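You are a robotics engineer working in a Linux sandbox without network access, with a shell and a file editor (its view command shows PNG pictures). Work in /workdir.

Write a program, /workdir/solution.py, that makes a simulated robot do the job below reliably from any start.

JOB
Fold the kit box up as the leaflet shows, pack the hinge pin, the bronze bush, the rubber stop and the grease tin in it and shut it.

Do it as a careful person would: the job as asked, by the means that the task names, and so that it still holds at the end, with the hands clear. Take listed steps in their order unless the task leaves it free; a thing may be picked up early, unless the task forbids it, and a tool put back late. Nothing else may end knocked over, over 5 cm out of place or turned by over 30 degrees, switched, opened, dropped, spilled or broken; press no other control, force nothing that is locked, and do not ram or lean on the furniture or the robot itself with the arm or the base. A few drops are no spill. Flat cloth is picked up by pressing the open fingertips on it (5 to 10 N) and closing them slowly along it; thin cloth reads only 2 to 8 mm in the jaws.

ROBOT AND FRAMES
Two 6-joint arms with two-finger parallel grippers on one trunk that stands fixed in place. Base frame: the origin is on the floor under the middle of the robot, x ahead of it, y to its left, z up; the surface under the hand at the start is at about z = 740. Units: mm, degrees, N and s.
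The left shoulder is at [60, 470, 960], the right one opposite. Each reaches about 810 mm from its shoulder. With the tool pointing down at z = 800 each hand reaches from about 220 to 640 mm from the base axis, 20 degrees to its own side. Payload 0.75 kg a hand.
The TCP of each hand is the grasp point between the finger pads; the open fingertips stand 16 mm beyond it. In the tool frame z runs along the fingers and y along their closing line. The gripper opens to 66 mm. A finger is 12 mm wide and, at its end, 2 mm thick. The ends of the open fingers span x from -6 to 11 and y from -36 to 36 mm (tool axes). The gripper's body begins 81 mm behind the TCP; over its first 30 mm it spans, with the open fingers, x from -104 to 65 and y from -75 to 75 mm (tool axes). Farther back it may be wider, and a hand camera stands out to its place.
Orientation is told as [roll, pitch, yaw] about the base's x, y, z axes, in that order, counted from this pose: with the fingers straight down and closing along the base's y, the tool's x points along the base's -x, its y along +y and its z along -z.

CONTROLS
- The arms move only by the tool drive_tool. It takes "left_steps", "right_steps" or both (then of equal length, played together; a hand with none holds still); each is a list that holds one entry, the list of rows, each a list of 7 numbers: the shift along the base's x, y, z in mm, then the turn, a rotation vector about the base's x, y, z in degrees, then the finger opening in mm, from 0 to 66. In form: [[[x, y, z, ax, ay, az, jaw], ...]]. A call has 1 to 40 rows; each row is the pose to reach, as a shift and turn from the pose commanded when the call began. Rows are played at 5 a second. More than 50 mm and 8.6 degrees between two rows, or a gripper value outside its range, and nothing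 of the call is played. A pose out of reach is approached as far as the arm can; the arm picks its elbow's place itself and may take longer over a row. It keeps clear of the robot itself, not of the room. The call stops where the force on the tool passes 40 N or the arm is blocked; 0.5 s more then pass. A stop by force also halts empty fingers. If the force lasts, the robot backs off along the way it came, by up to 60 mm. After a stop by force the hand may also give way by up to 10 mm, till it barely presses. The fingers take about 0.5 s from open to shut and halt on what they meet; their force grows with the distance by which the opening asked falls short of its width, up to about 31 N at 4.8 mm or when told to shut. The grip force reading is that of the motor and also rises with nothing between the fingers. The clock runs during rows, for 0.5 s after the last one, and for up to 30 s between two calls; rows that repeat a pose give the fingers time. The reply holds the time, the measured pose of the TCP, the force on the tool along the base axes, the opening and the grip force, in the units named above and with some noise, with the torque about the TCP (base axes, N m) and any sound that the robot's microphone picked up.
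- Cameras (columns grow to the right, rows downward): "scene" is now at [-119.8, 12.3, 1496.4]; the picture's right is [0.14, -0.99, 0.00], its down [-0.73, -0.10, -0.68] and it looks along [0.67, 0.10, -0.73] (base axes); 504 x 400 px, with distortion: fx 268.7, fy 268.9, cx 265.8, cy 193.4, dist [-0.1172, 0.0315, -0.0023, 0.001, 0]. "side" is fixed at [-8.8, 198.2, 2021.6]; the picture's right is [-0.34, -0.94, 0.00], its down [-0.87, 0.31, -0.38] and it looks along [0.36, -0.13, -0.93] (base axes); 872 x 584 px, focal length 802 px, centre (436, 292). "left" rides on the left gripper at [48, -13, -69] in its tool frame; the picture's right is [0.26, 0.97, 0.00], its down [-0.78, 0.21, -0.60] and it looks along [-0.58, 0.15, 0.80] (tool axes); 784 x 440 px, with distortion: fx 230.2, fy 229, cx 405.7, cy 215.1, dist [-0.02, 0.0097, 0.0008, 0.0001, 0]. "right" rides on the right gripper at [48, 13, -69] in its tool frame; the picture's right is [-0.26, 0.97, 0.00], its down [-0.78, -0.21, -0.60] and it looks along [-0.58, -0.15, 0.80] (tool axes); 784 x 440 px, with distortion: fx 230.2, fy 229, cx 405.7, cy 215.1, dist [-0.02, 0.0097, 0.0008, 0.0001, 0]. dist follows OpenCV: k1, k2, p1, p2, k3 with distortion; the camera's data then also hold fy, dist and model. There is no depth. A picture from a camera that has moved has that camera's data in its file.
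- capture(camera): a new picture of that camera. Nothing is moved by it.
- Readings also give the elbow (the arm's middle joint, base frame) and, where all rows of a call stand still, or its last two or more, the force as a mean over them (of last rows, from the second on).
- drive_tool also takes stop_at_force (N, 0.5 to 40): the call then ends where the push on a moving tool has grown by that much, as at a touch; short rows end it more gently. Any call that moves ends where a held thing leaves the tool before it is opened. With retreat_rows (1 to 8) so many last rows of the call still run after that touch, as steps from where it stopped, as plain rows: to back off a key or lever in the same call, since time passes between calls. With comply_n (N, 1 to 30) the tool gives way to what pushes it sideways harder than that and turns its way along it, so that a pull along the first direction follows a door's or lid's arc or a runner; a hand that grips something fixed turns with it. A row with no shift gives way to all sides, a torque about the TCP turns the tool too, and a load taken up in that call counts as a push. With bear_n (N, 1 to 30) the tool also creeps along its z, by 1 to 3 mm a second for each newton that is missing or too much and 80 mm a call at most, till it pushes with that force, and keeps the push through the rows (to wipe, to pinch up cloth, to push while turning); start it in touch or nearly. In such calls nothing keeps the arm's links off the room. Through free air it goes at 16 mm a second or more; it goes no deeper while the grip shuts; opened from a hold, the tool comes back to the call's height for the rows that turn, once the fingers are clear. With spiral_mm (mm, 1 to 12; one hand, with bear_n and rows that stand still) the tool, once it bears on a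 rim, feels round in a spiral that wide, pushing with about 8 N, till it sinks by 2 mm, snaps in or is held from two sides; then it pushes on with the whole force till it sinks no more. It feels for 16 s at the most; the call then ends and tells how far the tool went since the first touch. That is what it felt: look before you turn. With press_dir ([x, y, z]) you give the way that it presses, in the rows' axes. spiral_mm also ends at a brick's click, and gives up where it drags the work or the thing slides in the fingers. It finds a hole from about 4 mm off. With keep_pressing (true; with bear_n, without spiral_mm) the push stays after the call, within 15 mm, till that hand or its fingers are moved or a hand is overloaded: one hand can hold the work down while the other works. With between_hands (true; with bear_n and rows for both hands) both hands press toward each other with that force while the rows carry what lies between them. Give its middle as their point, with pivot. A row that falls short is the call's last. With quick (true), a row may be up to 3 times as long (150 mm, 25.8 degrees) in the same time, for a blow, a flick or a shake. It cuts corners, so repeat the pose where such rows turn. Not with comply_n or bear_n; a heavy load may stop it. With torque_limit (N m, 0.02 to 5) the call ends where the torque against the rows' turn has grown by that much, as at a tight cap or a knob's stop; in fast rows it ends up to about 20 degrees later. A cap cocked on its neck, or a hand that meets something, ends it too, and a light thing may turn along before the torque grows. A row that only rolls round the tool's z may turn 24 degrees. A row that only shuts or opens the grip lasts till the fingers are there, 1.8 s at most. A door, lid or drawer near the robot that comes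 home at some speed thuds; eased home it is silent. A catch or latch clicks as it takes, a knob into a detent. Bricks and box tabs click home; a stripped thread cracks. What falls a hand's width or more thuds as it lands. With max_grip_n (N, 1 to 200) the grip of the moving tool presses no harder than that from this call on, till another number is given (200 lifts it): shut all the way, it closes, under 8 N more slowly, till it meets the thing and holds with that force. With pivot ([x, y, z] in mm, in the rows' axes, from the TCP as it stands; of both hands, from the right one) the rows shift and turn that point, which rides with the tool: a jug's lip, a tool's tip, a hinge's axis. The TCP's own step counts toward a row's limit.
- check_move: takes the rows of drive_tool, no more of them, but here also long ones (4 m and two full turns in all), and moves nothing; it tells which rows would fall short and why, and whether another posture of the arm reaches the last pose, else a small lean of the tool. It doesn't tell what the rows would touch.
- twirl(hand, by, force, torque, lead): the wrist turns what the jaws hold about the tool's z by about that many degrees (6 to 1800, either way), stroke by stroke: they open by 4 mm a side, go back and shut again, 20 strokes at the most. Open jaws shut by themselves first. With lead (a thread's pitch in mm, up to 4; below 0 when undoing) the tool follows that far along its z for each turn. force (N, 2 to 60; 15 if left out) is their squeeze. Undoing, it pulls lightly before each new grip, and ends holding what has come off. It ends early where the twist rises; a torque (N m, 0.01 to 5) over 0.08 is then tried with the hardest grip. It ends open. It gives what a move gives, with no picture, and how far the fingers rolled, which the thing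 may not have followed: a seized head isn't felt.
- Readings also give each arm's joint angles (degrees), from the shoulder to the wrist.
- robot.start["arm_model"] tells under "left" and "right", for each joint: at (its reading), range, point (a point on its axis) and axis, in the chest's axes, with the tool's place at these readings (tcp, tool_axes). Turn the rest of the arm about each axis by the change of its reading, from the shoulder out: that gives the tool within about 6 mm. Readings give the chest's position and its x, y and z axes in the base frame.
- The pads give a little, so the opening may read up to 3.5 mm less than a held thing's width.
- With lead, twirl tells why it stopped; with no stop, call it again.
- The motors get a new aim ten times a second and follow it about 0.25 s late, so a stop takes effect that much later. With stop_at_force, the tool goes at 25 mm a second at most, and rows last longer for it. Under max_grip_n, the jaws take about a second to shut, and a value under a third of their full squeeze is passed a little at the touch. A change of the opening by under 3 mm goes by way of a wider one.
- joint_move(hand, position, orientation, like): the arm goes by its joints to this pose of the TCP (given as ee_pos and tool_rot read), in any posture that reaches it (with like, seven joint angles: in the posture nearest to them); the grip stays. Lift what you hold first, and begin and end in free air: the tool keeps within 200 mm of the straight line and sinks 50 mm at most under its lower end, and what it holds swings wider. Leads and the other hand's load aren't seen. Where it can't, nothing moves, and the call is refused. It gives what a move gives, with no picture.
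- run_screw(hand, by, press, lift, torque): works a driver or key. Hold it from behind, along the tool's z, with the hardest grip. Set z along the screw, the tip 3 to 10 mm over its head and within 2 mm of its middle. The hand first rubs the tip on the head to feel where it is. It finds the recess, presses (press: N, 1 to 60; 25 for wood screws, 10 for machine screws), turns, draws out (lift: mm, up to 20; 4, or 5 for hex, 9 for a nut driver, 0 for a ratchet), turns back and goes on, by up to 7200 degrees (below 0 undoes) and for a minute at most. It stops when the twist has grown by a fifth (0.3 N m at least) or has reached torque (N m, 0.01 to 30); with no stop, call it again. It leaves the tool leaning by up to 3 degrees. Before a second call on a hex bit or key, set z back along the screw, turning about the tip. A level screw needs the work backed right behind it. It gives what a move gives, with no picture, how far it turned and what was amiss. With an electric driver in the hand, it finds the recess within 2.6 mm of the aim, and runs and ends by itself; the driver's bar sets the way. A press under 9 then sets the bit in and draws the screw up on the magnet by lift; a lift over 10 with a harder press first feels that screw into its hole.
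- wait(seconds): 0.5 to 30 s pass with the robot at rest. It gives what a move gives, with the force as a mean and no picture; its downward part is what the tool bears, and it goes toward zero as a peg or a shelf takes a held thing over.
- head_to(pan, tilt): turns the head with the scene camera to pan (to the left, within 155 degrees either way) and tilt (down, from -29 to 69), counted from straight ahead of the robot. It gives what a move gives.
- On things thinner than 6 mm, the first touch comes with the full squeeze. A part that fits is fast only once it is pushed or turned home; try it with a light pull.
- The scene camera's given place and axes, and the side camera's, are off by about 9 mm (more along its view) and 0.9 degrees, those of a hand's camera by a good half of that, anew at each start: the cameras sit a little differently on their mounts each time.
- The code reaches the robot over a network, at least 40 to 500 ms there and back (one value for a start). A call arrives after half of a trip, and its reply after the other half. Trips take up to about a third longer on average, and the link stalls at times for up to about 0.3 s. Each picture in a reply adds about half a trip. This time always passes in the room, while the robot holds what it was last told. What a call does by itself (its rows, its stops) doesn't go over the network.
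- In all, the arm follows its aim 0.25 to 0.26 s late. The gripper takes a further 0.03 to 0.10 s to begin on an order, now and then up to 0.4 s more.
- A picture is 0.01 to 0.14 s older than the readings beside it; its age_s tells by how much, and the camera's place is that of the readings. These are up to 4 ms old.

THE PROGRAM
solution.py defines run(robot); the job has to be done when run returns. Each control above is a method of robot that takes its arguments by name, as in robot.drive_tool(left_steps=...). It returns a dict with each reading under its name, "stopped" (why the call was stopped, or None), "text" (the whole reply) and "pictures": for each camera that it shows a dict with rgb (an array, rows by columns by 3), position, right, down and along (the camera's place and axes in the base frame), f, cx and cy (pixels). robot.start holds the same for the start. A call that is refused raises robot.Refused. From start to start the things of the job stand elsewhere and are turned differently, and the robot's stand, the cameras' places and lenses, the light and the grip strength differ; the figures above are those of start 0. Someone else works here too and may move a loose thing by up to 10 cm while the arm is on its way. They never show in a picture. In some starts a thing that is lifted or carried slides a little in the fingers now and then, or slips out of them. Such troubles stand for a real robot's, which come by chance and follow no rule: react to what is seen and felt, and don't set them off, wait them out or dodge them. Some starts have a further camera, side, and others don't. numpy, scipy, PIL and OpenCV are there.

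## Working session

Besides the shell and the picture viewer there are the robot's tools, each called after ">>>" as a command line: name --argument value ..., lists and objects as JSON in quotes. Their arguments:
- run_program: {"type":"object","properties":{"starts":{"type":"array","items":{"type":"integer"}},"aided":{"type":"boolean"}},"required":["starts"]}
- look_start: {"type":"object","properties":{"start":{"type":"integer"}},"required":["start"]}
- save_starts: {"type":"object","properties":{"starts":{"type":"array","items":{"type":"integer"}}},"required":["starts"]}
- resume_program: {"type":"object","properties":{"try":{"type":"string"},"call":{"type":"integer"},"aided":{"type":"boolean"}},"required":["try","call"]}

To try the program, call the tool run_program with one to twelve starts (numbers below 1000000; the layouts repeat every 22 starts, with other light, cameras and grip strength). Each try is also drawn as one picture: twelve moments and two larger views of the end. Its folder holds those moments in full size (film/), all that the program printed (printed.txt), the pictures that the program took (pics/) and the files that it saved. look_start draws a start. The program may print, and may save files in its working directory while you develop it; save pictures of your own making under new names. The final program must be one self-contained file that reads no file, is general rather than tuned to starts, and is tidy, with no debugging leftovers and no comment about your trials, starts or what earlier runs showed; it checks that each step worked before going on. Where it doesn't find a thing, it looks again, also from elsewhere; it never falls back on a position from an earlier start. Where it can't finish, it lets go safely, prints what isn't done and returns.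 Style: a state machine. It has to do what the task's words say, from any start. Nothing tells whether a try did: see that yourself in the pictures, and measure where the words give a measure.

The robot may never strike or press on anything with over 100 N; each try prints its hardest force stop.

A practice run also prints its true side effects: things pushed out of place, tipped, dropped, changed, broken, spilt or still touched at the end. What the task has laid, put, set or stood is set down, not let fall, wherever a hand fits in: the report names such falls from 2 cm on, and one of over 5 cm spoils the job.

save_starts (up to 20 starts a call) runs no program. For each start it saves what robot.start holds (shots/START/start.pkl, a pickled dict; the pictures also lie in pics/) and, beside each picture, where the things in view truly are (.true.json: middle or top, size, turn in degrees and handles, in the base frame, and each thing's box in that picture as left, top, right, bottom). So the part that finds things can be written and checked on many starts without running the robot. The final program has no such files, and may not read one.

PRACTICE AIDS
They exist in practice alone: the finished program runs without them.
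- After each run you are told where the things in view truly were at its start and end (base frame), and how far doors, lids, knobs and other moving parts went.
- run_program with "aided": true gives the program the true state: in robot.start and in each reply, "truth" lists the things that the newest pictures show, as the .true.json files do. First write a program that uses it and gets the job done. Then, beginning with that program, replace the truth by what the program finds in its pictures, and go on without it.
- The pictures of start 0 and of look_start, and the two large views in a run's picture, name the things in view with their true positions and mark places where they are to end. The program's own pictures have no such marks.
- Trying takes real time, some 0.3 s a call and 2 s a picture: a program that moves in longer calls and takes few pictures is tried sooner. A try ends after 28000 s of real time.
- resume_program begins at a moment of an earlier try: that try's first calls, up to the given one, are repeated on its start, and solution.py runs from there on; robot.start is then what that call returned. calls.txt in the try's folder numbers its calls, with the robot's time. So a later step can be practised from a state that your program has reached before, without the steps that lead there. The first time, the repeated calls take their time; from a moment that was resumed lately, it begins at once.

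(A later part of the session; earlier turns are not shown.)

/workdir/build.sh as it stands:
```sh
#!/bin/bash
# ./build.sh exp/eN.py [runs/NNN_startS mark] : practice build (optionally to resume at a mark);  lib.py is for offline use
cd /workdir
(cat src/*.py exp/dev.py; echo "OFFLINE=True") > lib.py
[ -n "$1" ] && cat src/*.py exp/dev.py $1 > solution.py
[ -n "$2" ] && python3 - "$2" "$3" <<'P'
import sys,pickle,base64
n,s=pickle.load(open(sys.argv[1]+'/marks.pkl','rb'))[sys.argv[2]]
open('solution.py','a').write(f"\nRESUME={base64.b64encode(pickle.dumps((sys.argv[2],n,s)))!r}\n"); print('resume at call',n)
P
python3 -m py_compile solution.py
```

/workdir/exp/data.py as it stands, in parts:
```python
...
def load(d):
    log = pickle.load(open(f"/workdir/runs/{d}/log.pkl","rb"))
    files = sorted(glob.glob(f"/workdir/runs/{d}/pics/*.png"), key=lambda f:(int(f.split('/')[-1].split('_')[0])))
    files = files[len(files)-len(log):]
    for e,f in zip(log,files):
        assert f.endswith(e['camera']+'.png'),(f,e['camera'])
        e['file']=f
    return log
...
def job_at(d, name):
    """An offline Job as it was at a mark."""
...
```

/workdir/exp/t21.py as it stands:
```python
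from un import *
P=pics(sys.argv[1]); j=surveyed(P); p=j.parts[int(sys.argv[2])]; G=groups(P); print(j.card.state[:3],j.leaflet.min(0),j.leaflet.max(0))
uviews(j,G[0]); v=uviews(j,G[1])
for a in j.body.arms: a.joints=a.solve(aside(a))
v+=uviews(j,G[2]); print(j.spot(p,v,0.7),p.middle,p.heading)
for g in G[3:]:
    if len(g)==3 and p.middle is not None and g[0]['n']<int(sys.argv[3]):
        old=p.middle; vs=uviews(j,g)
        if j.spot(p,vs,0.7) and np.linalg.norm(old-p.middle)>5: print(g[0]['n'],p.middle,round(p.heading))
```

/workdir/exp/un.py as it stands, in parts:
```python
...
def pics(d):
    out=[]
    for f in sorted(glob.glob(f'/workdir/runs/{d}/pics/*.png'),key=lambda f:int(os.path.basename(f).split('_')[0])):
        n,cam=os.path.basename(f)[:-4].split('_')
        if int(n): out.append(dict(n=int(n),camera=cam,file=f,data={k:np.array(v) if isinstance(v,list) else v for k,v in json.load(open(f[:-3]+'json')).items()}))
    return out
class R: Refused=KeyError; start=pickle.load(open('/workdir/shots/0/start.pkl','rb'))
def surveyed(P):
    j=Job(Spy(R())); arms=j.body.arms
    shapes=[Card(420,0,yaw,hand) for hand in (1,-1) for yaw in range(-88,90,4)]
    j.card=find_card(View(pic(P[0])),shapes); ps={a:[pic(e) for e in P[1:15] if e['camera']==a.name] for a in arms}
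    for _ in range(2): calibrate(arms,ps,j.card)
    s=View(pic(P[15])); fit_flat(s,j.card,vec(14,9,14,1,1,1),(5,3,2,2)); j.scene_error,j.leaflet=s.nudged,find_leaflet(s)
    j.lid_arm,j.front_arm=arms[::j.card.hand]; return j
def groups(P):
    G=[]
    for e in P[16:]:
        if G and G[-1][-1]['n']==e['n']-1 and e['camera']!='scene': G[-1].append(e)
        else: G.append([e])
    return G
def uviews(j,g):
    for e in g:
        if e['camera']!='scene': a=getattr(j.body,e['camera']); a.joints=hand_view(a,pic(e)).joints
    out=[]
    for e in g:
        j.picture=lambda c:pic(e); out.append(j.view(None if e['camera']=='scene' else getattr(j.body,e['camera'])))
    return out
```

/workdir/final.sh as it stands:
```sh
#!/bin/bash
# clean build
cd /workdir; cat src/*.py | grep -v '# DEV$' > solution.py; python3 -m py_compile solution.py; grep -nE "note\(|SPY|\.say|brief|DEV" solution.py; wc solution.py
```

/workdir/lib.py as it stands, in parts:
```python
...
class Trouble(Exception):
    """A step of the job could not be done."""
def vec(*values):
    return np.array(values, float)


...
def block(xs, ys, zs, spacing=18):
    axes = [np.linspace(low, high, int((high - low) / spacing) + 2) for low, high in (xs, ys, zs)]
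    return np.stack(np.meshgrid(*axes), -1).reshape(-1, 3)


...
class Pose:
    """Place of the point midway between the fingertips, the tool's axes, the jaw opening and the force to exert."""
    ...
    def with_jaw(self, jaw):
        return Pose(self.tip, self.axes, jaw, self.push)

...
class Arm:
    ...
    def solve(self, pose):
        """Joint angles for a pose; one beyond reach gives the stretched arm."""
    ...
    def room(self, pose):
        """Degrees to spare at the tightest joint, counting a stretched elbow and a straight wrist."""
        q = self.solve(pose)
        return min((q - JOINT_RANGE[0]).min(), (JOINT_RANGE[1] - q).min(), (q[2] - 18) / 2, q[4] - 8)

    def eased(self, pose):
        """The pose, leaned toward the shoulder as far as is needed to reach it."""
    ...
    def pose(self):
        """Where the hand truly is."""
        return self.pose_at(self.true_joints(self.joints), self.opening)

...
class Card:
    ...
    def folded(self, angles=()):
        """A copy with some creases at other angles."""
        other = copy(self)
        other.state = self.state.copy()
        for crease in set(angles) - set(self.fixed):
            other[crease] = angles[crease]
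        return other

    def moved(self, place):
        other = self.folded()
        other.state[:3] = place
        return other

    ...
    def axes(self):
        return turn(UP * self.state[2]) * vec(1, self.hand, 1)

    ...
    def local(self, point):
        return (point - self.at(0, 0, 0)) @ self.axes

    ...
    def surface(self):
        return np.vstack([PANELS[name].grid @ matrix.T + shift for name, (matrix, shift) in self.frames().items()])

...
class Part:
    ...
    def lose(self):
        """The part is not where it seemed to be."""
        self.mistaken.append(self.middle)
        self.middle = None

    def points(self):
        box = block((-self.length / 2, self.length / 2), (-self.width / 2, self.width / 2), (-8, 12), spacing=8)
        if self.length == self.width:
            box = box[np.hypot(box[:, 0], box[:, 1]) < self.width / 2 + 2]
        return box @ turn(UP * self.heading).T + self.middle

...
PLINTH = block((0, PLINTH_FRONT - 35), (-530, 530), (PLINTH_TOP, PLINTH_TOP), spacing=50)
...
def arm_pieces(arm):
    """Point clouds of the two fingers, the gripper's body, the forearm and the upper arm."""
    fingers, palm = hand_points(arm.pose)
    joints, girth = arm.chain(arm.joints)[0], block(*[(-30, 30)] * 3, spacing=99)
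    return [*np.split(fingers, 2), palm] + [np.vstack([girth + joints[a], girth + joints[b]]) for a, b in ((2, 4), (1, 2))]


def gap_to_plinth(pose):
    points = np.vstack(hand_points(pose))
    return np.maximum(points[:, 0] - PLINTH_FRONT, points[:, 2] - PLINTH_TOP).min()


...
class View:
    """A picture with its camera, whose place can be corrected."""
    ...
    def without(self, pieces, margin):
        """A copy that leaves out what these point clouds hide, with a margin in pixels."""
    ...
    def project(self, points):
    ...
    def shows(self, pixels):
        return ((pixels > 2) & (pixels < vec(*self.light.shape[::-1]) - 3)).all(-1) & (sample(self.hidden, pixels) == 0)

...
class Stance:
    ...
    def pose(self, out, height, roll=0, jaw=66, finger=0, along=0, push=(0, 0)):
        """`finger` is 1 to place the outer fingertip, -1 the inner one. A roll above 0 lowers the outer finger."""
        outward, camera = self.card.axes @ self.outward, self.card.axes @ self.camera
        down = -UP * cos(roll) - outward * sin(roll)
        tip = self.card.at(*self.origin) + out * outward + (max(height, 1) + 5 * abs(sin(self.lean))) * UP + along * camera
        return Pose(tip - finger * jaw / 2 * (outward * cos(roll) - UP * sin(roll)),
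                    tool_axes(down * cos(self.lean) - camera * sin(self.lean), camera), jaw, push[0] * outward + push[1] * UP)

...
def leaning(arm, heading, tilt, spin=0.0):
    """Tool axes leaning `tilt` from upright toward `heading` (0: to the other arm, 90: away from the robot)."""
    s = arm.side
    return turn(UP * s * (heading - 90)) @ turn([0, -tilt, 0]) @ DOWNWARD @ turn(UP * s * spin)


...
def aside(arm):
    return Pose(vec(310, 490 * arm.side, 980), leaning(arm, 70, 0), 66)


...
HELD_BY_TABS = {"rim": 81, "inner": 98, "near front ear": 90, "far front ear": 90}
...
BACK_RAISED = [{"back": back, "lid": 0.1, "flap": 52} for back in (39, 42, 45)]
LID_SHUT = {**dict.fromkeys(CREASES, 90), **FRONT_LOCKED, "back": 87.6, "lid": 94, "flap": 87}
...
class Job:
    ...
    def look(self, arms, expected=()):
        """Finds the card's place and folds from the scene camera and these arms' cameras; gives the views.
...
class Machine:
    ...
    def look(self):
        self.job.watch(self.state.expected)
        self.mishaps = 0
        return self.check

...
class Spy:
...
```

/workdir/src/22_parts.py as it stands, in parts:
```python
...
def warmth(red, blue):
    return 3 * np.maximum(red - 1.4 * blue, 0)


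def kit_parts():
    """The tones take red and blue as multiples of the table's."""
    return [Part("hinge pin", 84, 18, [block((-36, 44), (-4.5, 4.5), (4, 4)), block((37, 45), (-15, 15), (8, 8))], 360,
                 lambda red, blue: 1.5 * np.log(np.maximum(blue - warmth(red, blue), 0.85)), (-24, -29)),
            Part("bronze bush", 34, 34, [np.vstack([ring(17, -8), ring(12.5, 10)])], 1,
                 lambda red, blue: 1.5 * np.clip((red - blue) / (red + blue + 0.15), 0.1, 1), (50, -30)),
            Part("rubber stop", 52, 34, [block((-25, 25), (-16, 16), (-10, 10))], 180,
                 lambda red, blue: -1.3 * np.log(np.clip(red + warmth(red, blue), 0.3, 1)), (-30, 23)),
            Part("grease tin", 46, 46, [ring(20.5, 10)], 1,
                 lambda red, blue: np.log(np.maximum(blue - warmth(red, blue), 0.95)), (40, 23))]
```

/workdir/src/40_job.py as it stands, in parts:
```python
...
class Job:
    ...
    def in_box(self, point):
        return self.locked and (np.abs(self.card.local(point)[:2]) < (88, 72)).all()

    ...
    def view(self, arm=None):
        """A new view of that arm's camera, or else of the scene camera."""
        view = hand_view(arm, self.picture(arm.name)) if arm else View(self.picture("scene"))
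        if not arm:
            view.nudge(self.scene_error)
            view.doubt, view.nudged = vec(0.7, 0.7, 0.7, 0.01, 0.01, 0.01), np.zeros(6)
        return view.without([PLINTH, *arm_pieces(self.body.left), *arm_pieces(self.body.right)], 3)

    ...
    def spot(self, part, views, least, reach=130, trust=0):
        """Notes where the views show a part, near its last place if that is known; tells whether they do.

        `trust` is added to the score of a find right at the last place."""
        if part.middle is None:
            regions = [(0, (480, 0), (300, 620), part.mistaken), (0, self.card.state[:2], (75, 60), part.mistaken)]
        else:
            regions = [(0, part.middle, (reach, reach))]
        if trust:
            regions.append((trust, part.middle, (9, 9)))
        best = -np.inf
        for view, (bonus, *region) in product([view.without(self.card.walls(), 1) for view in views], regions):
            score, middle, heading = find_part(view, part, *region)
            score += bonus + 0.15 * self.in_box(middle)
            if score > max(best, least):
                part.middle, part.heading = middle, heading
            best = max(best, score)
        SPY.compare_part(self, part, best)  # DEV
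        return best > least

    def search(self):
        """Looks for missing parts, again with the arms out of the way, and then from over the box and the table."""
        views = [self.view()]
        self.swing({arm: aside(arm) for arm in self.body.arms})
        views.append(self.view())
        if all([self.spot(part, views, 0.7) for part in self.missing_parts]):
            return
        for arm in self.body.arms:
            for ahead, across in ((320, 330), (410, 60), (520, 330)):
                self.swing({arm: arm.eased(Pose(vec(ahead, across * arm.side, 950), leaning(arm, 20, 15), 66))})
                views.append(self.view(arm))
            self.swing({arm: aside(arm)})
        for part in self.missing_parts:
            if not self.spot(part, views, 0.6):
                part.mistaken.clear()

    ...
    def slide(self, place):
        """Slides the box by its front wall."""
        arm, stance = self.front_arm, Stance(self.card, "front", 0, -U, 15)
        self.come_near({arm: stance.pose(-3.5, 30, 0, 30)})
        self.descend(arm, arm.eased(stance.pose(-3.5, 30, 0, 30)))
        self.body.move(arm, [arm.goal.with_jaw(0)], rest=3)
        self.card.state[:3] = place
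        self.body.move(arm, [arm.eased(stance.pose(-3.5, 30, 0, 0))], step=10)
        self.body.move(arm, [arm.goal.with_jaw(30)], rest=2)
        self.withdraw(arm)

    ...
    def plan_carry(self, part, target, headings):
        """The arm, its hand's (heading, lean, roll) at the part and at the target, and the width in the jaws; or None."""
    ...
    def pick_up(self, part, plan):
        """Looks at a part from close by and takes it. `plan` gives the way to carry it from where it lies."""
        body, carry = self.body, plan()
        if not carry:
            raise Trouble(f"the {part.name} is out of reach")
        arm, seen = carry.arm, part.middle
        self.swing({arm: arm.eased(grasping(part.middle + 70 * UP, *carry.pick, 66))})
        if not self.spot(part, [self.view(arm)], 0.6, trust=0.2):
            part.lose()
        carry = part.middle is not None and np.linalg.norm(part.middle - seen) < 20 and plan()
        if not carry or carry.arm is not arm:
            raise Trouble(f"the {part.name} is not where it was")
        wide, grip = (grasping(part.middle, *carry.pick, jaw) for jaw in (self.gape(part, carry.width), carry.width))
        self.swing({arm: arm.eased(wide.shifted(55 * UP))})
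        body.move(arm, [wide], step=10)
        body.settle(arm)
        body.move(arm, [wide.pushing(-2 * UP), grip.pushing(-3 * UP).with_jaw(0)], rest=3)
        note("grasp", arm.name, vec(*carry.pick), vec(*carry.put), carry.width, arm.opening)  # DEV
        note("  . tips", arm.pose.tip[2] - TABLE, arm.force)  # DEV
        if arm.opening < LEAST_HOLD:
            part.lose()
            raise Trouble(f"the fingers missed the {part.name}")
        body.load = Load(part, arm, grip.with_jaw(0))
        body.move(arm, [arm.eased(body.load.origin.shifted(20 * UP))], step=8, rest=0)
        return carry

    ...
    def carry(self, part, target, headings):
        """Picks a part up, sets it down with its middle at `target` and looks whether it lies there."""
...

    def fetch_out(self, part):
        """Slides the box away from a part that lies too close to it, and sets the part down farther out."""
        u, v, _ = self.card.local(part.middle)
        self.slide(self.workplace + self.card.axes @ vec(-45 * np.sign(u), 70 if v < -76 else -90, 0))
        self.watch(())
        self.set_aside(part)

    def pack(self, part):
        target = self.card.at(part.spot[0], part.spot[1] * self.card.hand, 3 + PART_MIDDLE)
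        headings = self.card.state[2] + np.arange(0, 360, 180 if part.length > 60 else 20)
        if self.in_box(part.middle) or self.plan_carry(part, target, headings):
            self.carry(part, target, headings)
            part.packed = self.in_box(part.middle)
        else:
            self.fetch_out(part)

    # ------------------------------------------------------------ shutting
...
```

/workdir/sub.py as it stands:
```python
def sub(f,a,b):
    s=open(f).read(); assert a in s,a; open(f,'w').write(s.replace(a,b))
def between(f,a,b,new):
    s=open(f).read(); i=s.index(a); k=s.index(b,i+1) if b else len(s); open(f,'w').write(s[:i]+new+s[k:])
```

```bash
cd /workdir/exp; python3 t26.py '[dict(shaft=(-38,40),head=(35,43,14),**k) for k in (dict(floor=.75),dict(mix=.3,floor=.8,w=1.3),dict(mix=.6,floor=.8,w=1.25))]+[1,2,3]'
```

```text
{'shaft': (-38, 40), 'head': (35, 43, 14), 'floor': 0.75} 30
   scene 68 true [51. 70. 82.] off [-1.1 -4.8] [3.5 1.7] false [43. 51. 54.] 3/25:16@289,269
   far 23 true [62. 68. 78.] off [ 0.5 -5.9] [4.1 3.8] false [41. 52. 61.] 6/27:74@309,-130
   hover 32 true [66. 75. 82.] off [ 0.3 -4.6] [2.2 1.5] false [39. 50. 53.] 4/38:62@275,-474
   box 25 true [57. 62. 70.] off [ 1.4 -5.3] [3.2 1.5]
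{'shaft': (-38, 40), 'head': (35, 43, 14), 'mix': 0.3, 'floor': 0.8, 'w': 1.3} 30
   scene 68 true [45. 71. 83.] off [-1.1 -4.8] [3.5 1.7] false [43. 47. 53.] 4/36:60@672,-138
   far 23 true [65. 68. 78.] off [ 0.5 -5.8] [4.2 3.8] false [40. 57. 58.] 6/24:76@687,15
   hover 32 true [67. 76. 83.] off [ 0.3 -4.6] [2.2 1.6] false [38. 44. 53.] 4/38:62@275,-474
   box 25 true [56. 61. 70.] off [ 1.3 -5.4] [3.3 1.6]
{'shaft': (-38, 40), 'head': (35, 43, 14), 'mix': 0.6, 'floor': 0.8, 'w': 1.25} 29
   scene 68 true [42. 72. 83.] off [-1.2 -4.8] [3.5 1.7] false [45. 48. 54.] 4/36:60@672,-138
   far 23 true [65. 68. 79.] off [ 0.3 -5.8] [4.2 3.7] false [39. 58. 62.] 6/24:76@685,16
   hover 32 true [63. 77. 85.] off [ 0.3 -4.5] [2.2 1.6] false [39. 45. 53.] 4/38:62@275,-475
   box 25 true [57. 62. 69.] off [ 1.4 -5.2] [3.2 1.6]
1 5
   scene 66 true [50. 74. 79.] off [ 0.2 -0.4] [2.5 2.6] false [30. 57. 61.] 3/25:66@565,96
   far 10 true [54. 56. 81.] off [-0.9  0.2] [1.3 1.5] false [28. 45. 46.] 6/22:74@295,-163
   hover 28 true [88. 91. 97.] off [-0.1  0.3] [2.  2.1] false [ 8. 36. 49.] 4/33:64@238,-188
   box 24 true [46. 50. 77.] off [ 0.6 -0.4] [2.2 2.2]
2 12
   scene 55 true [55. 88. 97.] off [ 0.8 -0.5] [2.8 3.7] false [44. 58. 63.] 6/26:16@399,-351
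   far 14 true [51. 60. 91.] off [ 0.5 -0.3] [5.  6.9] false [47. 52. 58.] 3/25:20@323,318
   hover 25 true [85. 89. 92.] off [-0.1 -0.2] [3.1 2.1] false [41. 49. 54.] 3/25:73@377,421
   box 27 true [ 95.  98. 100.] off [-0.2  0.1] [1.5 1. ]
3 5
   scene 84 true [53. 90. 94.] off [-0.5 -0.3] [1.7 1.7] false [29. 37. 39.] 3/27:16@644,-205
   far 10 true [78. 80. 98.] off [-1.2  0.4] [4.  2.7] false [30. 52. 64.] 6/34:78@495,-353
   hover 28 true [62. 77. 94.] off [-0.3 -0.8] [1.3 1.5] false [11. 17. 38.] 4/41:72@657,98
   box 24 true [37. 79. 94.] off [-0.3  0. ] [1.4 1.9]
```

```bash
cd /workdir; python3 - <<'E'
from sub import *
f='src/22_parts.py'
sub(f,'[block((-36, 44), (-4.5, 4.5), (4, 4)), block((37, 45), (-15, 15), (8, 8))]','[block((-38, 40), (-4.5, 4.5), (4, 4)), block((35, 43), (-14, 14), (8, 8))]')
sub(f,'warmth(red, blue), 0.85))','warmth(red, blue), 0.77))')
E
./build.sh; cd exp; cat > t27.py <<'E'
from un import *
j=job_at('053_start31','hipipa0'); arm=j.body.right; P0=R.start['pictures']['right']
def cover(pose):
    arm.joints=arm.solve(pose); arm.opening=66; v=View(P0); v.eye=pose.tcp+pose.axes@arm.mount[0]; v.axes=pose.axes@arm.mount[1]; v=v.without([PLINTH,*arm_pieces(arm)],3)
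    g=np.stack(np.meshgrid(np.arange(700,239,-46),np.arange(0,-561,-40),[750],indexing='ij'),-1)[:,:,0]
    return np.all([v.shows(v.project(g+o)) for o in block((-35,35),(-35,35),(0,0),40)],0)&(np.linalg.norm(g-v.eye,axis=-1)<480)
sets=[[aside(arm)]+[arm.eased(Pose(vec(a,-b,950),leaning(arm,20,15),66)) for a,b in ((320,330),(410,60),(520,330))],
      [arm.eased(Pose(vec(a,-b,950),leaning(arm,h,t),66)) for a,b,h,t in eval(sys.argv[1])]]
for S in sets:
    C=[cover(p) for p in S]; print([(round(arm.room(p)),round(gap_to_plinth(p))) for p in S])
    for r in range(len(C[0])): print('  '.join(''.join('.#'[int(x)] for x in c[r]) for c in C),'  ',''.join(map(str,sum(c[r]*1 for c in C))))
E
python3 t27.py '[(400,440,0,-15),(410,60,20,15),(520,330,20,15),(300,250,20,0)]'
```

```text
[(49, 111), (52, 93), (26, 154), (32, 252)]
...............  ...............  .#####.........  ..#########....    012222111110000
...............  ........####...  .####..........  .#########.....    022221112211000
..........####.  ........#####..  .####..........  .#########.....    022221112222210
........######.  .......#####...  ####...........  ...######......    111211123222110
.........#####.  ..##...####....  ###............  .....###.......    112101121221110
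..........####.  .##########....  ##.............  .....##........    121112211121110
..........####.  .#########.....  ##.............  ....##.........    121122111111110
..........#####  .########......  #..............  ...###.........    111222111011111
....###########  .....###.......  ...............  ..###..........    001122221111111
....###########  .....###.......  ...............  ..##...........    001112221111111
....#..........  ....###........  ...............  ..#............    001021100000000
[(45, 152), (26, 154), (32, 252), (47, 81)]
...........####  .#####.........  ..#########....  ...............    012222111111111
...........####  .####..........  .#########.....  ........#......    022221112101111
............###  .####..........  .#########.....  ........####...    022221112211111
....##......###  ####...........  ...######......  .#.....#####...    121222122111111
...#####....###  ###............  .....###.......  ##.....####....    221112231110111
...###########.  ##.............  .....##........  ###....####....    221112222221110
...###########.  ##.............  ....##.........  ####...###.....    221222122211110
...###########.  #..............  ...###.........  #########......    211333222111110
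...####....##..  ...............  ..###..........  ########.......    112332210001100
............#..  ...............  ..##...........  .....##........    001101100000100
...........##..  ...............  ..#............  .....##........    001001100001100
```

```bash
cd /workdir; grep -v -E "s (drive_tool|capture|joint_move|wait)$" runs/057_start53/calls.txt | tail -5 | cut -c1-200; awk '$2>1640 && $2<1690' runs/057_start53/calls.txt | awk '{printf "%s:%s%s ",$1,$2,substr($4,1,1)}'; ls runs/057_start53/film; python3 - <<'E'
import cv2,numpy as np,glob
d='/workdir/runs/057_start53/'
f=sorted(glob.glob(d+'film/*'))
a=[cv2.resize(cv2.imread(x)[110:250,170:420],None,fx=3,fy=3,interpolation=2) for x in (f[7],d+'pics/882_scene.png')]
b=[cv2.resize(cv2.imread(d+'pics/883_right.png'),(750,420)),cv2.resize(cv2.imread(d+'pics/891_scene.png')[110:250,170:420],None,fx=3,fy=3,interpolation=2)]
cv2.imwrite('/tmp/a.png',np.vstack([np.hstack(a),np.hstack(b)]))
E
```

```text
3 5.2 s head_to
846:1642.0d 847:1643.3d 848:1646.0d 849:1648.7d 850:1654.0d 851:1654.8j 852:1655.7j 853:1655.9c 854:1656.2c 855:1656.4c 856:1662.7d 857:1662.9c 858:1663.3c 859:1665.6d 860:1666.5d 861:1668.2d 862:1671.5d 863:1673.0d 864:1675.2d 865:1680.5d 866:1681.4j 867:1682.3j 868:1682.5c 869:1682.7c 870:1683.0c 871:1688.3d 00_0s.png
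01_476s.png
02_985s.png
03_1276s.png
04_1402s.png
05_1503s.png
06_1606s.png
07_1663s.png
08_1720s.png
09_1757s.png
10_1807s.png
11_1844s.png
```

View /tmp/a.png

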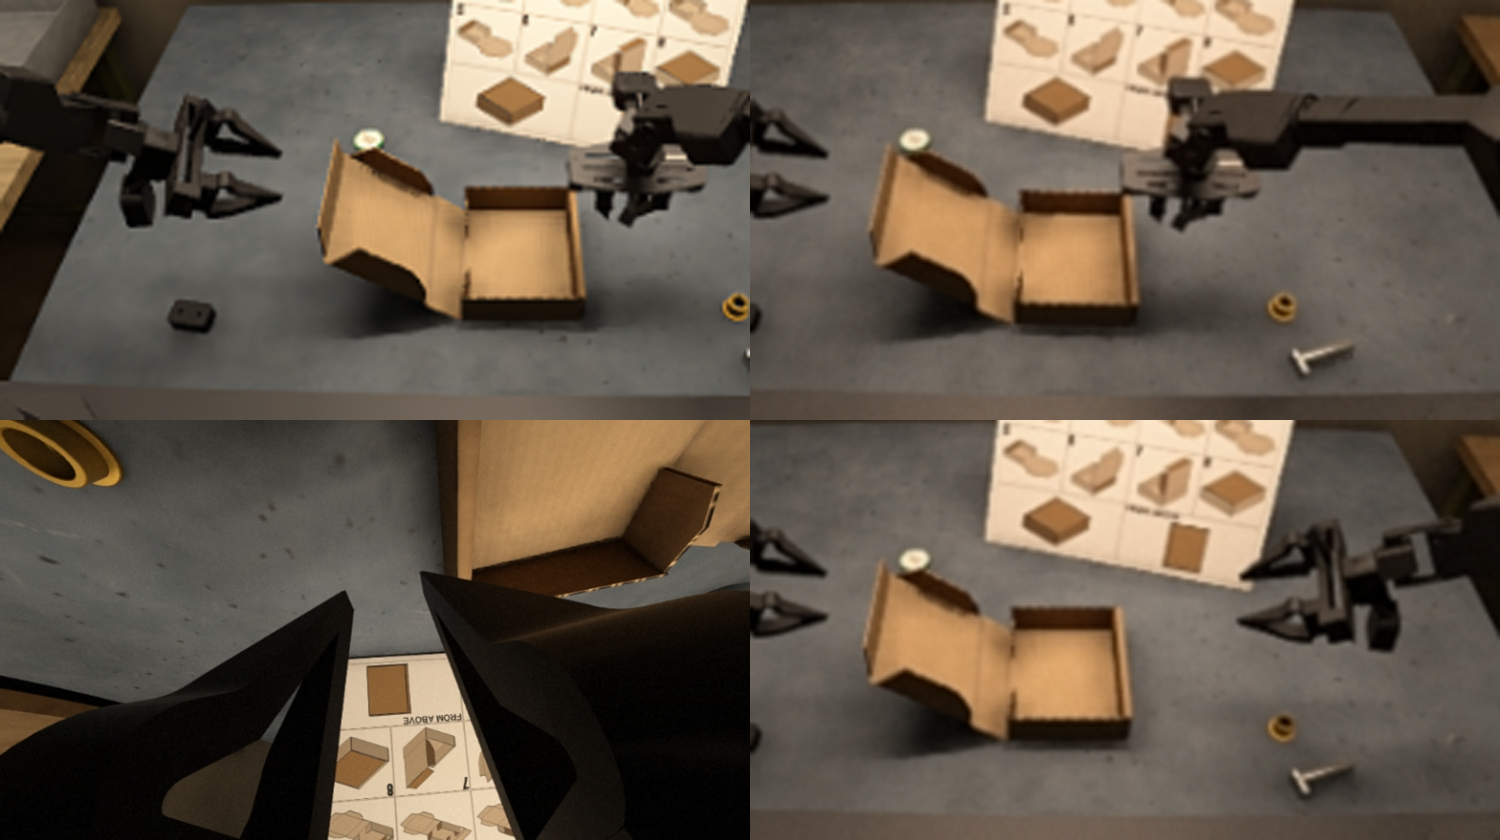

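```bash
cd /workdir; awk '$2>1560 && $2<1730' runs/057_start53/calls.txt | awk '{k=substr($4,1,1); if (k=="d") printf "%s:%.1f ",$1,$2-t; else if (k=="c" && last!="c") printf "\n"; t=$2; last=k}'; ls runs/057_start53/pics | grep png | sort -n | awk -F_ '$1>840 && $1<910' | tr '\n' ' '
```

```text
801:1564.7 
807:7.3 
810:2.4 811:1.7 812:3.1 813:1.5 814:2.2 815:5.4 
821:5.6 822:2.6 823:1.8 
829:6.0 
832:3.1 833:2.1 834:2.9 835:1.5 836:2.1 837:5.3 
843:6.8 
846:2.8 847:1.3 848:2.7 849:2.7 850:5.3 
856:6.3 
859:2.3 860:0.9 861:1.7 862:3.3 863:1.5 864:2.2 865:5.3 
871:5.3 872:2.7 873:1.7 
879:6.0 
882:2.7 883:1.7 884:2.9 885:1.4 886:2.1 887:5.3 
893:6.2 
896:2.3 842_scene.png 843_left.png 844_right.png 846_scene.png 847_right.png 856_scene.png 857_left.png 858_right.png 864_scene.png 865_left.png 866_right.png 868_scene.png 869_right.png 878_scene.png 879_left.png 880_right.png 882_scene.png 883_right.png 891_scene.png 892_left.png 893_right.png 895_scene.png 896_right.png 906_scene.png 907_left.png 908_right.png 
```

```bash
cd /workdir/exp; cat > t28.py <<'E'
from un import *
P=pics('057_start53'); j=surveyed(P); G=groups(P)
j.card=j.card.moved((410,-53,-1)).folded({**LID_SHUT,**BACK_RAISED[1],'near wing':97,'far wing':97}); j.card.fixed=tuple(HELD_BY_TABS); Spy.compare=lambda s,j,x:print([(round(a.evidence),a.sure) for a in x],end=' ')
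for g in G:
    if g[0]['n'] in (828,832,842,846,856,864,868,878,882):
        vs=uviews(j,g); it=iter(vs); j.view=lambda a=None:next(it)
        if g[0]['n']==842: j.card.state[:3]=j.workplace+j.card.axes@vec(-45,-90,0)
        j.look([0]*(len(g)-1)); del j.view; a=j.body.right; print(g[0]['n'],j.card.state[:3],round(j.card['back']),round(j.card['front']),j.card.local(a.pose.tip))
E
python3 t28.py
```

```text
[(-88, np.False_), (247, np.True_)] 828 [ 364.5 -140.6   -1.3] 35 89 [ 27.1 -84.3 198.7]
[(93, np.True_)] 832 [ 364.5 -142.2   -1.5] 35 89 [  -0.3 -120.9   99. ]
[(-113, np.False_), (273, np.True_)] 842 [413.7 -53.   -1.4] 36 88 [ -19.2 -173.6  201. ]
[(82, np.True_)] 846 [414.6 -54.4  -1.5] 36 89 [  -1.5 -121.6  100.5]
[(-99, np.False_), (265, np.True_)] 856 [ 364.4 -141.1   -1.4] 36 89 [ 27.7 -84.4 198.4]
[(276, np.True_)] 864 [ 364.1 -141.2   -1.5] 36 89 [ 28.6 -83.9 199.2]
[(91, np.True_)] 868 [ 364.3 -142.6   -1.7] 35 89 [  -1.6 -121.8   98.7]
[(-97, np.False_), (288, np.True_)] 878 [415.1 -53.6  -1.7] 38 88 [ -20.3 -172.8  201.3]
[(83, np.True_)] 882 [415.1 -54.8  -1.7] 39 89 [   1.9 -121.    99.8]
```

```bash
cd /workdir; python3 - <<'E'
from sub import *
f='src/40_job.py'
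sub(f,"""        for arm in self.body.arms:
            for ahead, across in ((320""","""        for arm in self.body.arms:
            views.append(self.view(arm))
            for ahead, across in ((320""")
sub(f,"(300, 620), part.mistaken)","(255, 620), part.mistaken)")
sub(f,"""        if not carry:
            raise Trouble(f"the {part.name} is out""","""        if not carry:
            part.lose()
            raise Trouble(f"the {part.name} is out""")
sub(f,"""        if self.in_box(part.middle) or self.plan_carry(part, target, headings):
            self.carry(part, target, headings)
            part.packed = self.in_box(part.middle)
        else:
            self.fetch_out(part)
""","""        if self.beside_box(part) and not self.plan_carry(part, target, headings):
            self.fetch_out(part)
        else:
            self.carry(part, target, headings)
            part.packed = self.in_box(part.middle)
""")
sub(f,"""    def fetch_out(self""","""    def beside_box(self, part):
        return not self.in_box(part.middle) and cdist(part.points()[:, :2], self.card.surface()[:, :2]).min() < 100

    def fetch_out(self""")
sub(f,"""[arm.goal.with_jaw(0)], rest=3)
        self.card.state[:3] = place""","""[arm.goal.with_jaw(0)], rest=4, max_grip_n=12)
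        self.card.state[:3] = place""")
sub(f,"[arm.goal.with_jaw(30)], rest=2)","[arm.goal.with_jaw(30)], rest=2, max_grip_n=200)")
E
./build.sh; cat > exp/ends.py <<'E'
# unaided run: box before shutting and at the end, from the scene camera
import cv2,numpy as np,glob,sys,os,json
T=[]
for d in sorted(glob.glob(f'/workdir/runs/{sys.argv[1]}*')):
    f=sorted(glob.glob(d+'/pics/*_scene.png'),key=lambda f:int(os.path.basename(f).split('_')[0])); col=[]
    for x in (f[-4],f[-1]):
        c=json.load(open(x[:-3]+'json')); p=np.array([415,0,760])-c['position']; z=p@c['along']
        im=cv2.getRectSubPix(cv2.imread(x),(int(c['f']*.42),int(c['f']*.28)),(c['cx']+c['f']*(p@c['right'])/z,c['cy']+c['f']*(p@c['down'])/z))
        col.append(cv2.resize(im,(270,180),interpolation=2))
    im=np.vstack(col); cv2.putText(im,d.split('start')[1],(2,16),0,.6,(0,255,0),2); T.append(im)
T+=[T[0]*0]*(-len(T)%6); cv2.imwrite('/tmp/a.png',np.vstack([np.hstack(T[i:i+6]) for i in range(0,len(T),6)]))
E
python3 exp/ends.py 057
```

```text
(no output)
```

View /tmp/a.png

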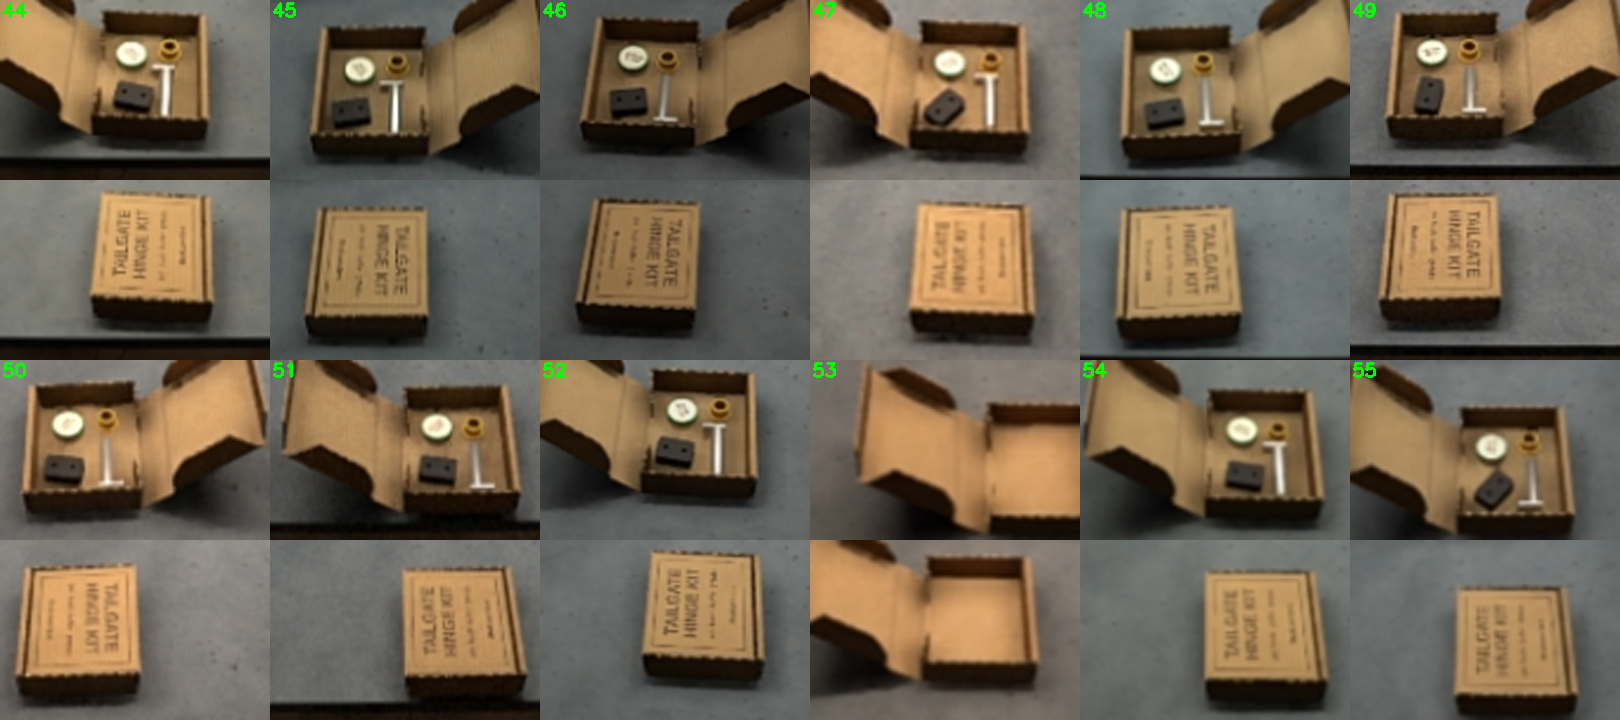

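```bash
cd /workdir; ls runs/057_start55/pics | grep png | sort -n | tail -42 | tr '\n' ' '; awk '$1>600' runs/057_start55/calls.txt | head -60| awk '{k=substr($4,1,1); if (k=="d") printf "%s:%.1f ",$1,$2-t; else if (k=="c") printf (last!="c" ? "\nc " : "c "); t=$2; last=k}'
```

```text
615_right.png 627_scene.png 628_left.png 629_right.png 630_scene.png 632_scene.png 634_left.png 636_left.png 638_left.png 641_right.png 643_right.png 645_right.png 650_scene.png 651_left.png 652_right.png 654_right.png 666_right.png 670_scene.png 671_left.png 672_right.png 675_right.png 687_right.png 691_scene.png 692_left.png 693_right.png 695_left.png 708_left.png 713_scene.png 714_left.png 715_right.png 717_left.png 729_left.png 733_scene.png 734_left.png 735_right.png 737_scene.png 738_right.png 753_scene.png 754_right.png 775_scene.png 776_left.png 777_right.png 601:1272.3 
c 603:3.5 
c 605:3.5 
c 607:3.4 608:7.7 
c c c 614:5.1 
c 616:2.1 617:2.2 618:1.9 619:1.4 620:3.4 621:1.1 622:1.1 623:1.6 624:1.5 625:2.3 626:1.6 
c 628:5.5 
c c c 634:12.0 635:2.8 
c 637:2.5 638:2.2 639:1.1 640:1.8 641:1.5 642:6.9 643:1.0 644:1.7 645:1.9 646:2.3 647:1.6 
c 649:5.2 
c c c 655:4.8 
c 657:1.9 658:2.3 659:1.9 660:1.4 
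```

```bash
cd /workdir; awk '$1>572 && $1<590' runs/057_start55/calls.txt | awk '{k=substr($4,1,1); if (k=="d") printf "%s:%.1f ",$1,$2-t; else if (k=="c") printf (last!="c" ? "\nc " : "c "); t=$2; last=k}'; python3 - <<'E'
import cv2,numpy as np,glob
d='/workdir/runs/057_start55/pics/'
s=[x for x in sorted(glob.glob(d+'6*scene.png')) if 605<int(x[len(d):][:3])<615]
a=[cv2.resize(cv2.imread(x)[110:250,170:420],None,fx=2,fy=2,interpolation=2) for x in (s[-1],d+'632_scene.png')]+[cv2.resize(cv2.imread(d+'654_right.png'),(500,280))]
cv2.imwrite('/tmp/a.png',np.hstack(a))
E
```

```text
c c 575:8.3 
c 577:2.1 578:2.3 579:1.0 580:1.9 581:1.4 582:2.8 583:2.9 584:2.9 585:4.9 
c c 
```

View /tmp/a.png

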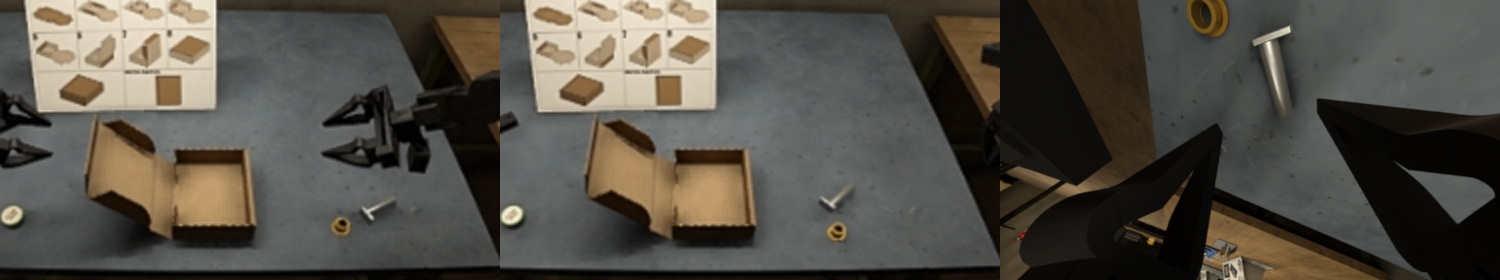

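```bash
cd /workdir/exp; python3 t21.py 057_start53 0 300; cd ..; ./final.sh; cp -r src bak/src_058
```

```text
[337.7  -8.9 -18. ] [ 602. -536.  740.] [1233.2   72.   995. ]
True [ 278.2 -362.1  750. ] -70.34324092952737
 1939 11646 96647 solution.py
```

>>> run_program --starts '[53,56,57,58,59,60,61,62,63,64,65,66]'

```text
start 53: the program ran to its end; ended at 1516 s after 779 calls; force stops 0; side effects: none; picture: runs/058_start53/film.png
truly, at the start (base frame, mm): kit box middle [332.0, -8.0, 741.0], turned -17.0 degrees; hinge pin middle [269.0, -363.0, 750.0], turned 108.0 degrees; kit box inside top [332.0, -6.0, 743.0], turned -17.0 degrees; bronze bush middle [343.0, -325.0, 750.0], turned 55.0 degrees; rubber stop middle [319.0, 377.0, 750.0], turned -98.0 degrees; grease tin middle [634.0, 183.0, 750.0], turned 59.0 degrees; kit box wall top middle [293.0, -131.0, 741.0], turned to -0.0 degrees (shut 90.0, open 0.0); kit box inner wall middle [285.0, -157.0, 741.0], turned to -0.0 degrees (shut 90.0, open 0.0); kit box front wall middle [302.0, -104.0, 741.0], turned to -0.0 degrees (shut 90.0, open 0.0); kit box back wall middle [362.0, 89.0, 741.0], turned to -0.0 degrees (shut 90.0, open 0.0); kit box right front ear middle [412.0, -140.0, 741.0], turned to -0.0 degrees (shut 90.0, open 0.0); kit box left back ear middle [251.0, 123.0, 741.0], turned to 0.0 degrees (shut 90.0, open 0.0); kit box lid middle [390.0, 181.0, 741.0], turned to 0.0 degrees (shut 90.0, open 0.0); kit box left lid wing middle [290.0, 215.0, 741.0], turned to 0.0 degrees (shut 90.0, open 0.0); kit box left front ear middle [190.0, -71.0, 741.0], turned to -0.0 degrees (shut 90.0, open 0.0); kit box left side middle [221.0, 27.0, 741.0], turned to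 0.0 degrees (shut 90.0, open 0.0)
truly, at the end (base frame, mm): kit box middle [415.0, -44.0, 741.0], turned -1.0 degrees; hinge pin middle [393.0, -74.0, 753.0], turned 179.0 degrees; kit box inside top [415.0, -43.0, 743.0], turned -1.0 degrees; bronze bush middle [462.0, -73.0, 753.0], turned -176.0 degrees; rubber stop middle [383.0, -19.0, 753.0], turned 79.0 degrees; grease tin middle [449.0, -17.0, 753.0], turned 58.0 degrees; kit box wall top middle [413.0, -118.0, 791.0], turned to 79.7 degrees (shut 90.0, open 0.0); kit box front wall middle [413.0, -121.0, 766.0], turned to 89.5 degrees (shut 90.0, open 0.0); kit box inner wall middle [413.0, -114.0, 768.0], turned to 99.3 degrees (shut 90.0, open 0.0); kit box left front ear middle [352.0, -117.0, 765.0], turned to 89.6 degrees (shut 90.0, open 0.0); kit box lid flap middle [413.0, -110.0, 765.0], turned to 85.5 degrees (shut 90.0, open 0.0); kit box right front ear middle [476.0, -119.0, 766.0], turned to 89.6 degrees (shut 90.0, open 0.0); kit box lid middle [415.0, -37.0, 788.0], turned to 94.3 degrees (shut 90.0, open 0.0); kit box left lid wing middle [330.0, -38.0, 769.0], turned to 97.6 degrees (shut 90.0, open 0.0); kit box left side middle [324.0, -43.0, 766.0], turned to 91.4 degrees (shut 90.0, open 0.0); kit box back wall middle [416.0, 33.0, 766.0], turned to 87.7 degrees (shut 90.0, open 0.0)
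truly, parts that move: kit box wall top turns from 90 (shut) to 0 (open) degrees: -0 at the start, -0 to 97.6 on the way, 79.7 at the end; kit box inner wall turns from 90 (shut) to 0 (open) degrees: -0 at the start, -0 to 109.7 on the way, 99.3 at the end; kit box front wall turns from 90 (shut) to 0 (open) degrees: -0 at the start, -0.2 to 90.5 on the way, 89.5 at the end; kit box back wall turns from 90 (shut) to 0 (open) degrees: -0 at the start, -1.2 to 90.8 on the way, 87.7 at the end; kit box right front ear turns from 90 (shut) to 0 (open) degrees: -0 at the start, -35.4 to 155.2 on the way, 89.6 at the end; kit box left back ear turns from 90 (shut) to 0 (open) degrees: 0 at the start, -72.1 to 166 on the way, 91.5 at the end; kit box lid turns from 90 (shut) to 0 (open) degrees: 0 at the start, -0.3 to 94.3 on the way, 94.3 at the end; kit box left lid wing turns from 90 (shut) to 0 (open) degrees: 0 at the start, 0 to 164 on the way, 97.6 at the end
bronze bush packed: stopped in row 3 (right hand): the held thing left the tool; the commanded pose is now the measured one

start 56: the program ran to its end; ended at 1515 s after 692 calls; force stops 1, the hardest at 40 N; side effects: none; picture: runs/058_start56/film.png
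truly, at the start (base frame, mm): kit box middle [411.0, -54.0, 741.0], turned -15.0 degrees; hinge pin middle [522.0, -364.0, 750.0], turned -27.0 degrees; kit box inside top [412.0, -53.0, 743.0], turned -15.0 degrees; bronze bush middle [330.0, -391.0, 750.0], turned 96.0 degrees; rubber stop middle [494.0, 473.0, 750.0], turned -114.0 degrees; grease tin middle [347.0, 312.0, 750.0], turned -41.0 degrees; kit box left lid wing middle [362.0, 167.0, 741.0], turned to 0.0 degrees (shut 90.0, open 0.0); kit box lid middle [464.0, 136.0, 741.0], turned to 0.0 degrees (shut 90.0, open 0.0); kit box left back ear middle [326.0, 74.0, 741.0], turned to 0.0 degrees (shut 90.0, open 0.0); kit box back wall middle [438.0, 43.0, 741.0], turned to -0.0 degrees (shut 90.0, open 0.0); kit box front wall middle [385.0, -152.0, 741.0], turned to -0.0 degrees (shut 90.0, open 0.0); kit box left front ear middle [272.0, -122.0, 741.0], turned to -0.0 degrees (shut 90.0, open 0.0); kit box wall top middle [377.0, -179.0, 741.0], turned to -0.0 degrees (shut 90.0, open 0.0); kit box lid flap middle [488.0, 224.0, 741.0], turned to 0.0 degrees (shut 90.0, open 0.0); kit box inner wall middle [370.0, -205.0, 741.0], turned to 0.0 degrees (shut 90.0, open 0.0); kit box left side middle [299.0, -24.0, 741.0], turned to 0.0 degrees (shut 90.0, open 0.0)
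truly, at the end (base frame, mm): kit box middle [413.0, -54.0, 741.0], turned -1.0 degrees; hinge pin middle [386.0, -76.0, 753.0], turned 1.0 degrees; kit box inside top [413.0, -52.0, 743.0], turned -1.0 degrees; bronze bush middle [462.0, -79.0, 753.0], turned -146.0 degrees; rubber stop middle [384.0, -31.0, 753.0], turned 79.0 degrees; grease tin middle [455.0, -29.0, 753.0], turned 157.0 degrees; kit box wall top middle [412.0, -127.0, 791.0], turned to 79.4 degrees (shut 90.0, open 0.0); kit box front wall middle [412.0, -131.0, 766.0], turned to 89.5 degrees (shut 90.0, open 0.0); kit box inner wall middle [412.0, -123.0, 768.0], turned to 99.7 degrees (shut 90.0, open 0.0); kit box left front ear middle [350.0, -126.0, 765.0], turned to 89.6 degrees (shut 90.0, open 0.0); kit box lid flap middle [412.0, -119.0, 766.0], turned to 85.6 degrees (shut 90.0, open 0.0); kit box lid middle [413.0, -47.0, 788.0], turned to 94.2 degrees (shut 90.0, open 0.0); kit box left lid wing middle [328.0, -48.0, 769.0], turned to 96.3 degrees (shut 90.0, open 0.0); kit box left side middle [322.0, -52.0, 766.0], turned to 91.5 degrees (shut 90.0, open 0.0); kit box right lid wing middle [497.0, -51.0, 770.0], turned to 99.1 degrees (shut 90.0, open 0.0); kit box right side middle [505.0, -55.0, 766.0], turned to 89.8 degrees (shut 90.0, open 0.0)
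truly, parts that move: kit box left lid wing turns from 90 (shut) to 0 (open) degrees: 0 at the start, 0 to 161.2 on the way, 96.3 at the end; kit box lid turns from 90 (shut) to 0 (open) degrees: 0 at the start, -0.2 to 94.2 on the way, 94.2 at the end; kit box left back ear turns from 90 (shut) to 0 (open) degrees: 0 at the start, -72.8 to 165.1 on the way, 91.3 at the end; kit box back wall turns from 90 (shut) to 0 (open) degrees: -0 at the start, -0.3 to 90.8 on the way, 87.6 at the end; kit box front wall turns from 90 (shut) to 0 (open) degrees: -0 at the start, -0.2 to 90.5 on the way, 89.5 at the end; kit box left front ear turns from 90 (shut) to 0 (open) degrees: -0 at the start, -72.9 to 156.8 on the way, 89.6 at the end; kit box wall top turns from 90 (shut) to 0 (open) degrees: -0 at the start, -0 to 97.7 on the way, 79.4 at the end; kit box lid flap turns from 90 (shut) to 0 (open) degrees: 0 at the start, -13.8 to 111 on the way, 85.6 at the end
near wing loosened: stopped in row 2 (left hand): the force on the tool passed its limit at 40 N (the readings are from after the stop); the commanded pose is now the measured one

start 57: the program ran to its end; ended at 1271 s after 694 calls; force stops 0; side effects: none; picture: runs/058_start57/film.png
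truly, at the start (base frame, mm): kit box middle [455.0, -110.0, 741.0], turned 5.0 degrees; hinge pin middle [421.0, -362.0, 750.0], turned 17.0 degrees; kit box inside top [455.0, -108.0, 743.0], turned 5.0 degrees; bronze bush middle [277.0, -309.0, 750.0], turned -140.0 degrees; rubber stop middle [362.0, 298.0, 750.0], turned -116.0 degrees; grease tin middle [318.0, 422.0, 750.0], turned -96.0 degrees; kit box left lid wing middle [331.0, 80.0, 741.0], turned to 0.0 degrees (shut 90.0, open 0.0); kit box lid middle [436.0, 87.0, 741.0], turned to 0.0 degrees (shut 90.0, open 0.0); kit box lid flap middle [427.0, 178.0, 741.0], turned to 0.0 degrees (shut 90.0, open 0.0); kit box left back ear middle [330.0, -20.0, 741.0], turned to 0.0 degrees (shut 90.0, open 0.0); kit box back wall middle [445.0, -9.0, 741.0], turned to -0.0 degrees (shut 90.0, open 0.0); kit box left side middle [339.0, -121.0, 741.0], turned to 0.0 degrees (shut 90.0, open 0.0); kit box left front ear middle [349.0, -223.0, 741.0], turned to -0.0 degrees (shut 90.0, open 0.0); kit box right lid wing middle [541.0, 100.0, 741.0], turned to 0.0 degrees (shut 90.0, open 0.0); kit box front wall middle [465.0, -210.0, 741.0], turned to -0.0 degrees (shut 90.0, open 0.0); kit box right back ear middle [561.0, 2.0, 741.0], turned to 0.0 degrees (shut 90.0, open 0.0)
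truly, at the end (base frame, mm): kit box middle [414.0, -47.0, 741.0], turned -2.0 degrees; hinge pin middle [387.0, -71.0, 753.0], turned -2.0 degrees; kit box inside top [414.0, -45.0, 743.0], turned -2.0 degrees; bronze bush middle [461.0, -78.0, 753.0], turned -27.0 degrees; rubber stop middle [382.0, -25.0, 753.0], turned -101.0 degrees; grease tin middle [452.0, -21.0, 753.0], turned -57.0 degrees; kit box wall top middle [412.0, -120.0, 791.0], turned to 81.1 degrees (shut 90.0, open 0.0); kit box front wall middle [412.0, -124.0, 766.0], turned to 89.5 degrees (shut 90.0, open 0.0); kit box inner wall middle [412.0, -116.0, 767.0], turned to 98.0 degrees (shut 90.0, open 0.0); kit box left front ear middle [350.0, -118.0, 765.0], turned to 89.6 degrees (shut 90.0, open 0.0); kit box lid flap middle [412.0, -112.0, 765.0], turned to 85.3 degrees (shut 90.0, open 0.0); kit box right front ear middle [474.0, -122.0, 766.0], turned to 89.6 degrees (shut 90.0, open 0.0); kit box lid middle [414.0, -40.0, 788.0], turned to 94.4 degrees (shut 90.0, open 0.0); kit box left side middle [323.0, -44.0, 766.0], turned to 91.4 degrees (shut 90.0, open 0.0); kit box left lid wing middle [328.0, -40.0, 769.0], turned to 93.6 degrees (shut 90.0, open 0.0); kit box back wall middle [416.0, 31.0, 766.0], turned to 87.6 degrees (shut 90.0, open 0.0)
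truly, parts that move: kit box left lid wing turns from 90 (shut) to 0 (open) degrees: 0 at the start, 0 to 161.7 on the way, 93.6 at the end; kit box lid turns from 90 (shut) to 0 (open) degrees: 0 at the start, -0.2 to 94.4 on the way, 94.4 at the end; kit box lid flap turns from 90 (shut) to 0 (open) degrees: 0 at the start, -13.4 to 111.4 on the way, 85.3 at the end; kit box left back ear turns from 90 (shut) to 0 (open) degrees: 0 at the start, -75.1 to 164.1 on the way, 90.3 at the end; kit box back wall turns from 90 (shut) to 0 (open) degrees: -0 at the start, -0.9 to 90.7 on the way, 87.6 at the end; kit box left side turns from 90 (shut) to 0 (open) degrees: 0 at the start, 0 to 159.8 on the way, 91.4 at the end; kit box left front ear turns from 90 (shut) to 0 (open) degrees: -0 at the start, -75.1 to 156 on the way, 89.6 at the end; kit box right lid wing turns from 90 (shut) to 0 (open) degrees: 0 at the start, 0 to 164.3 on the way, 97.7 at the end

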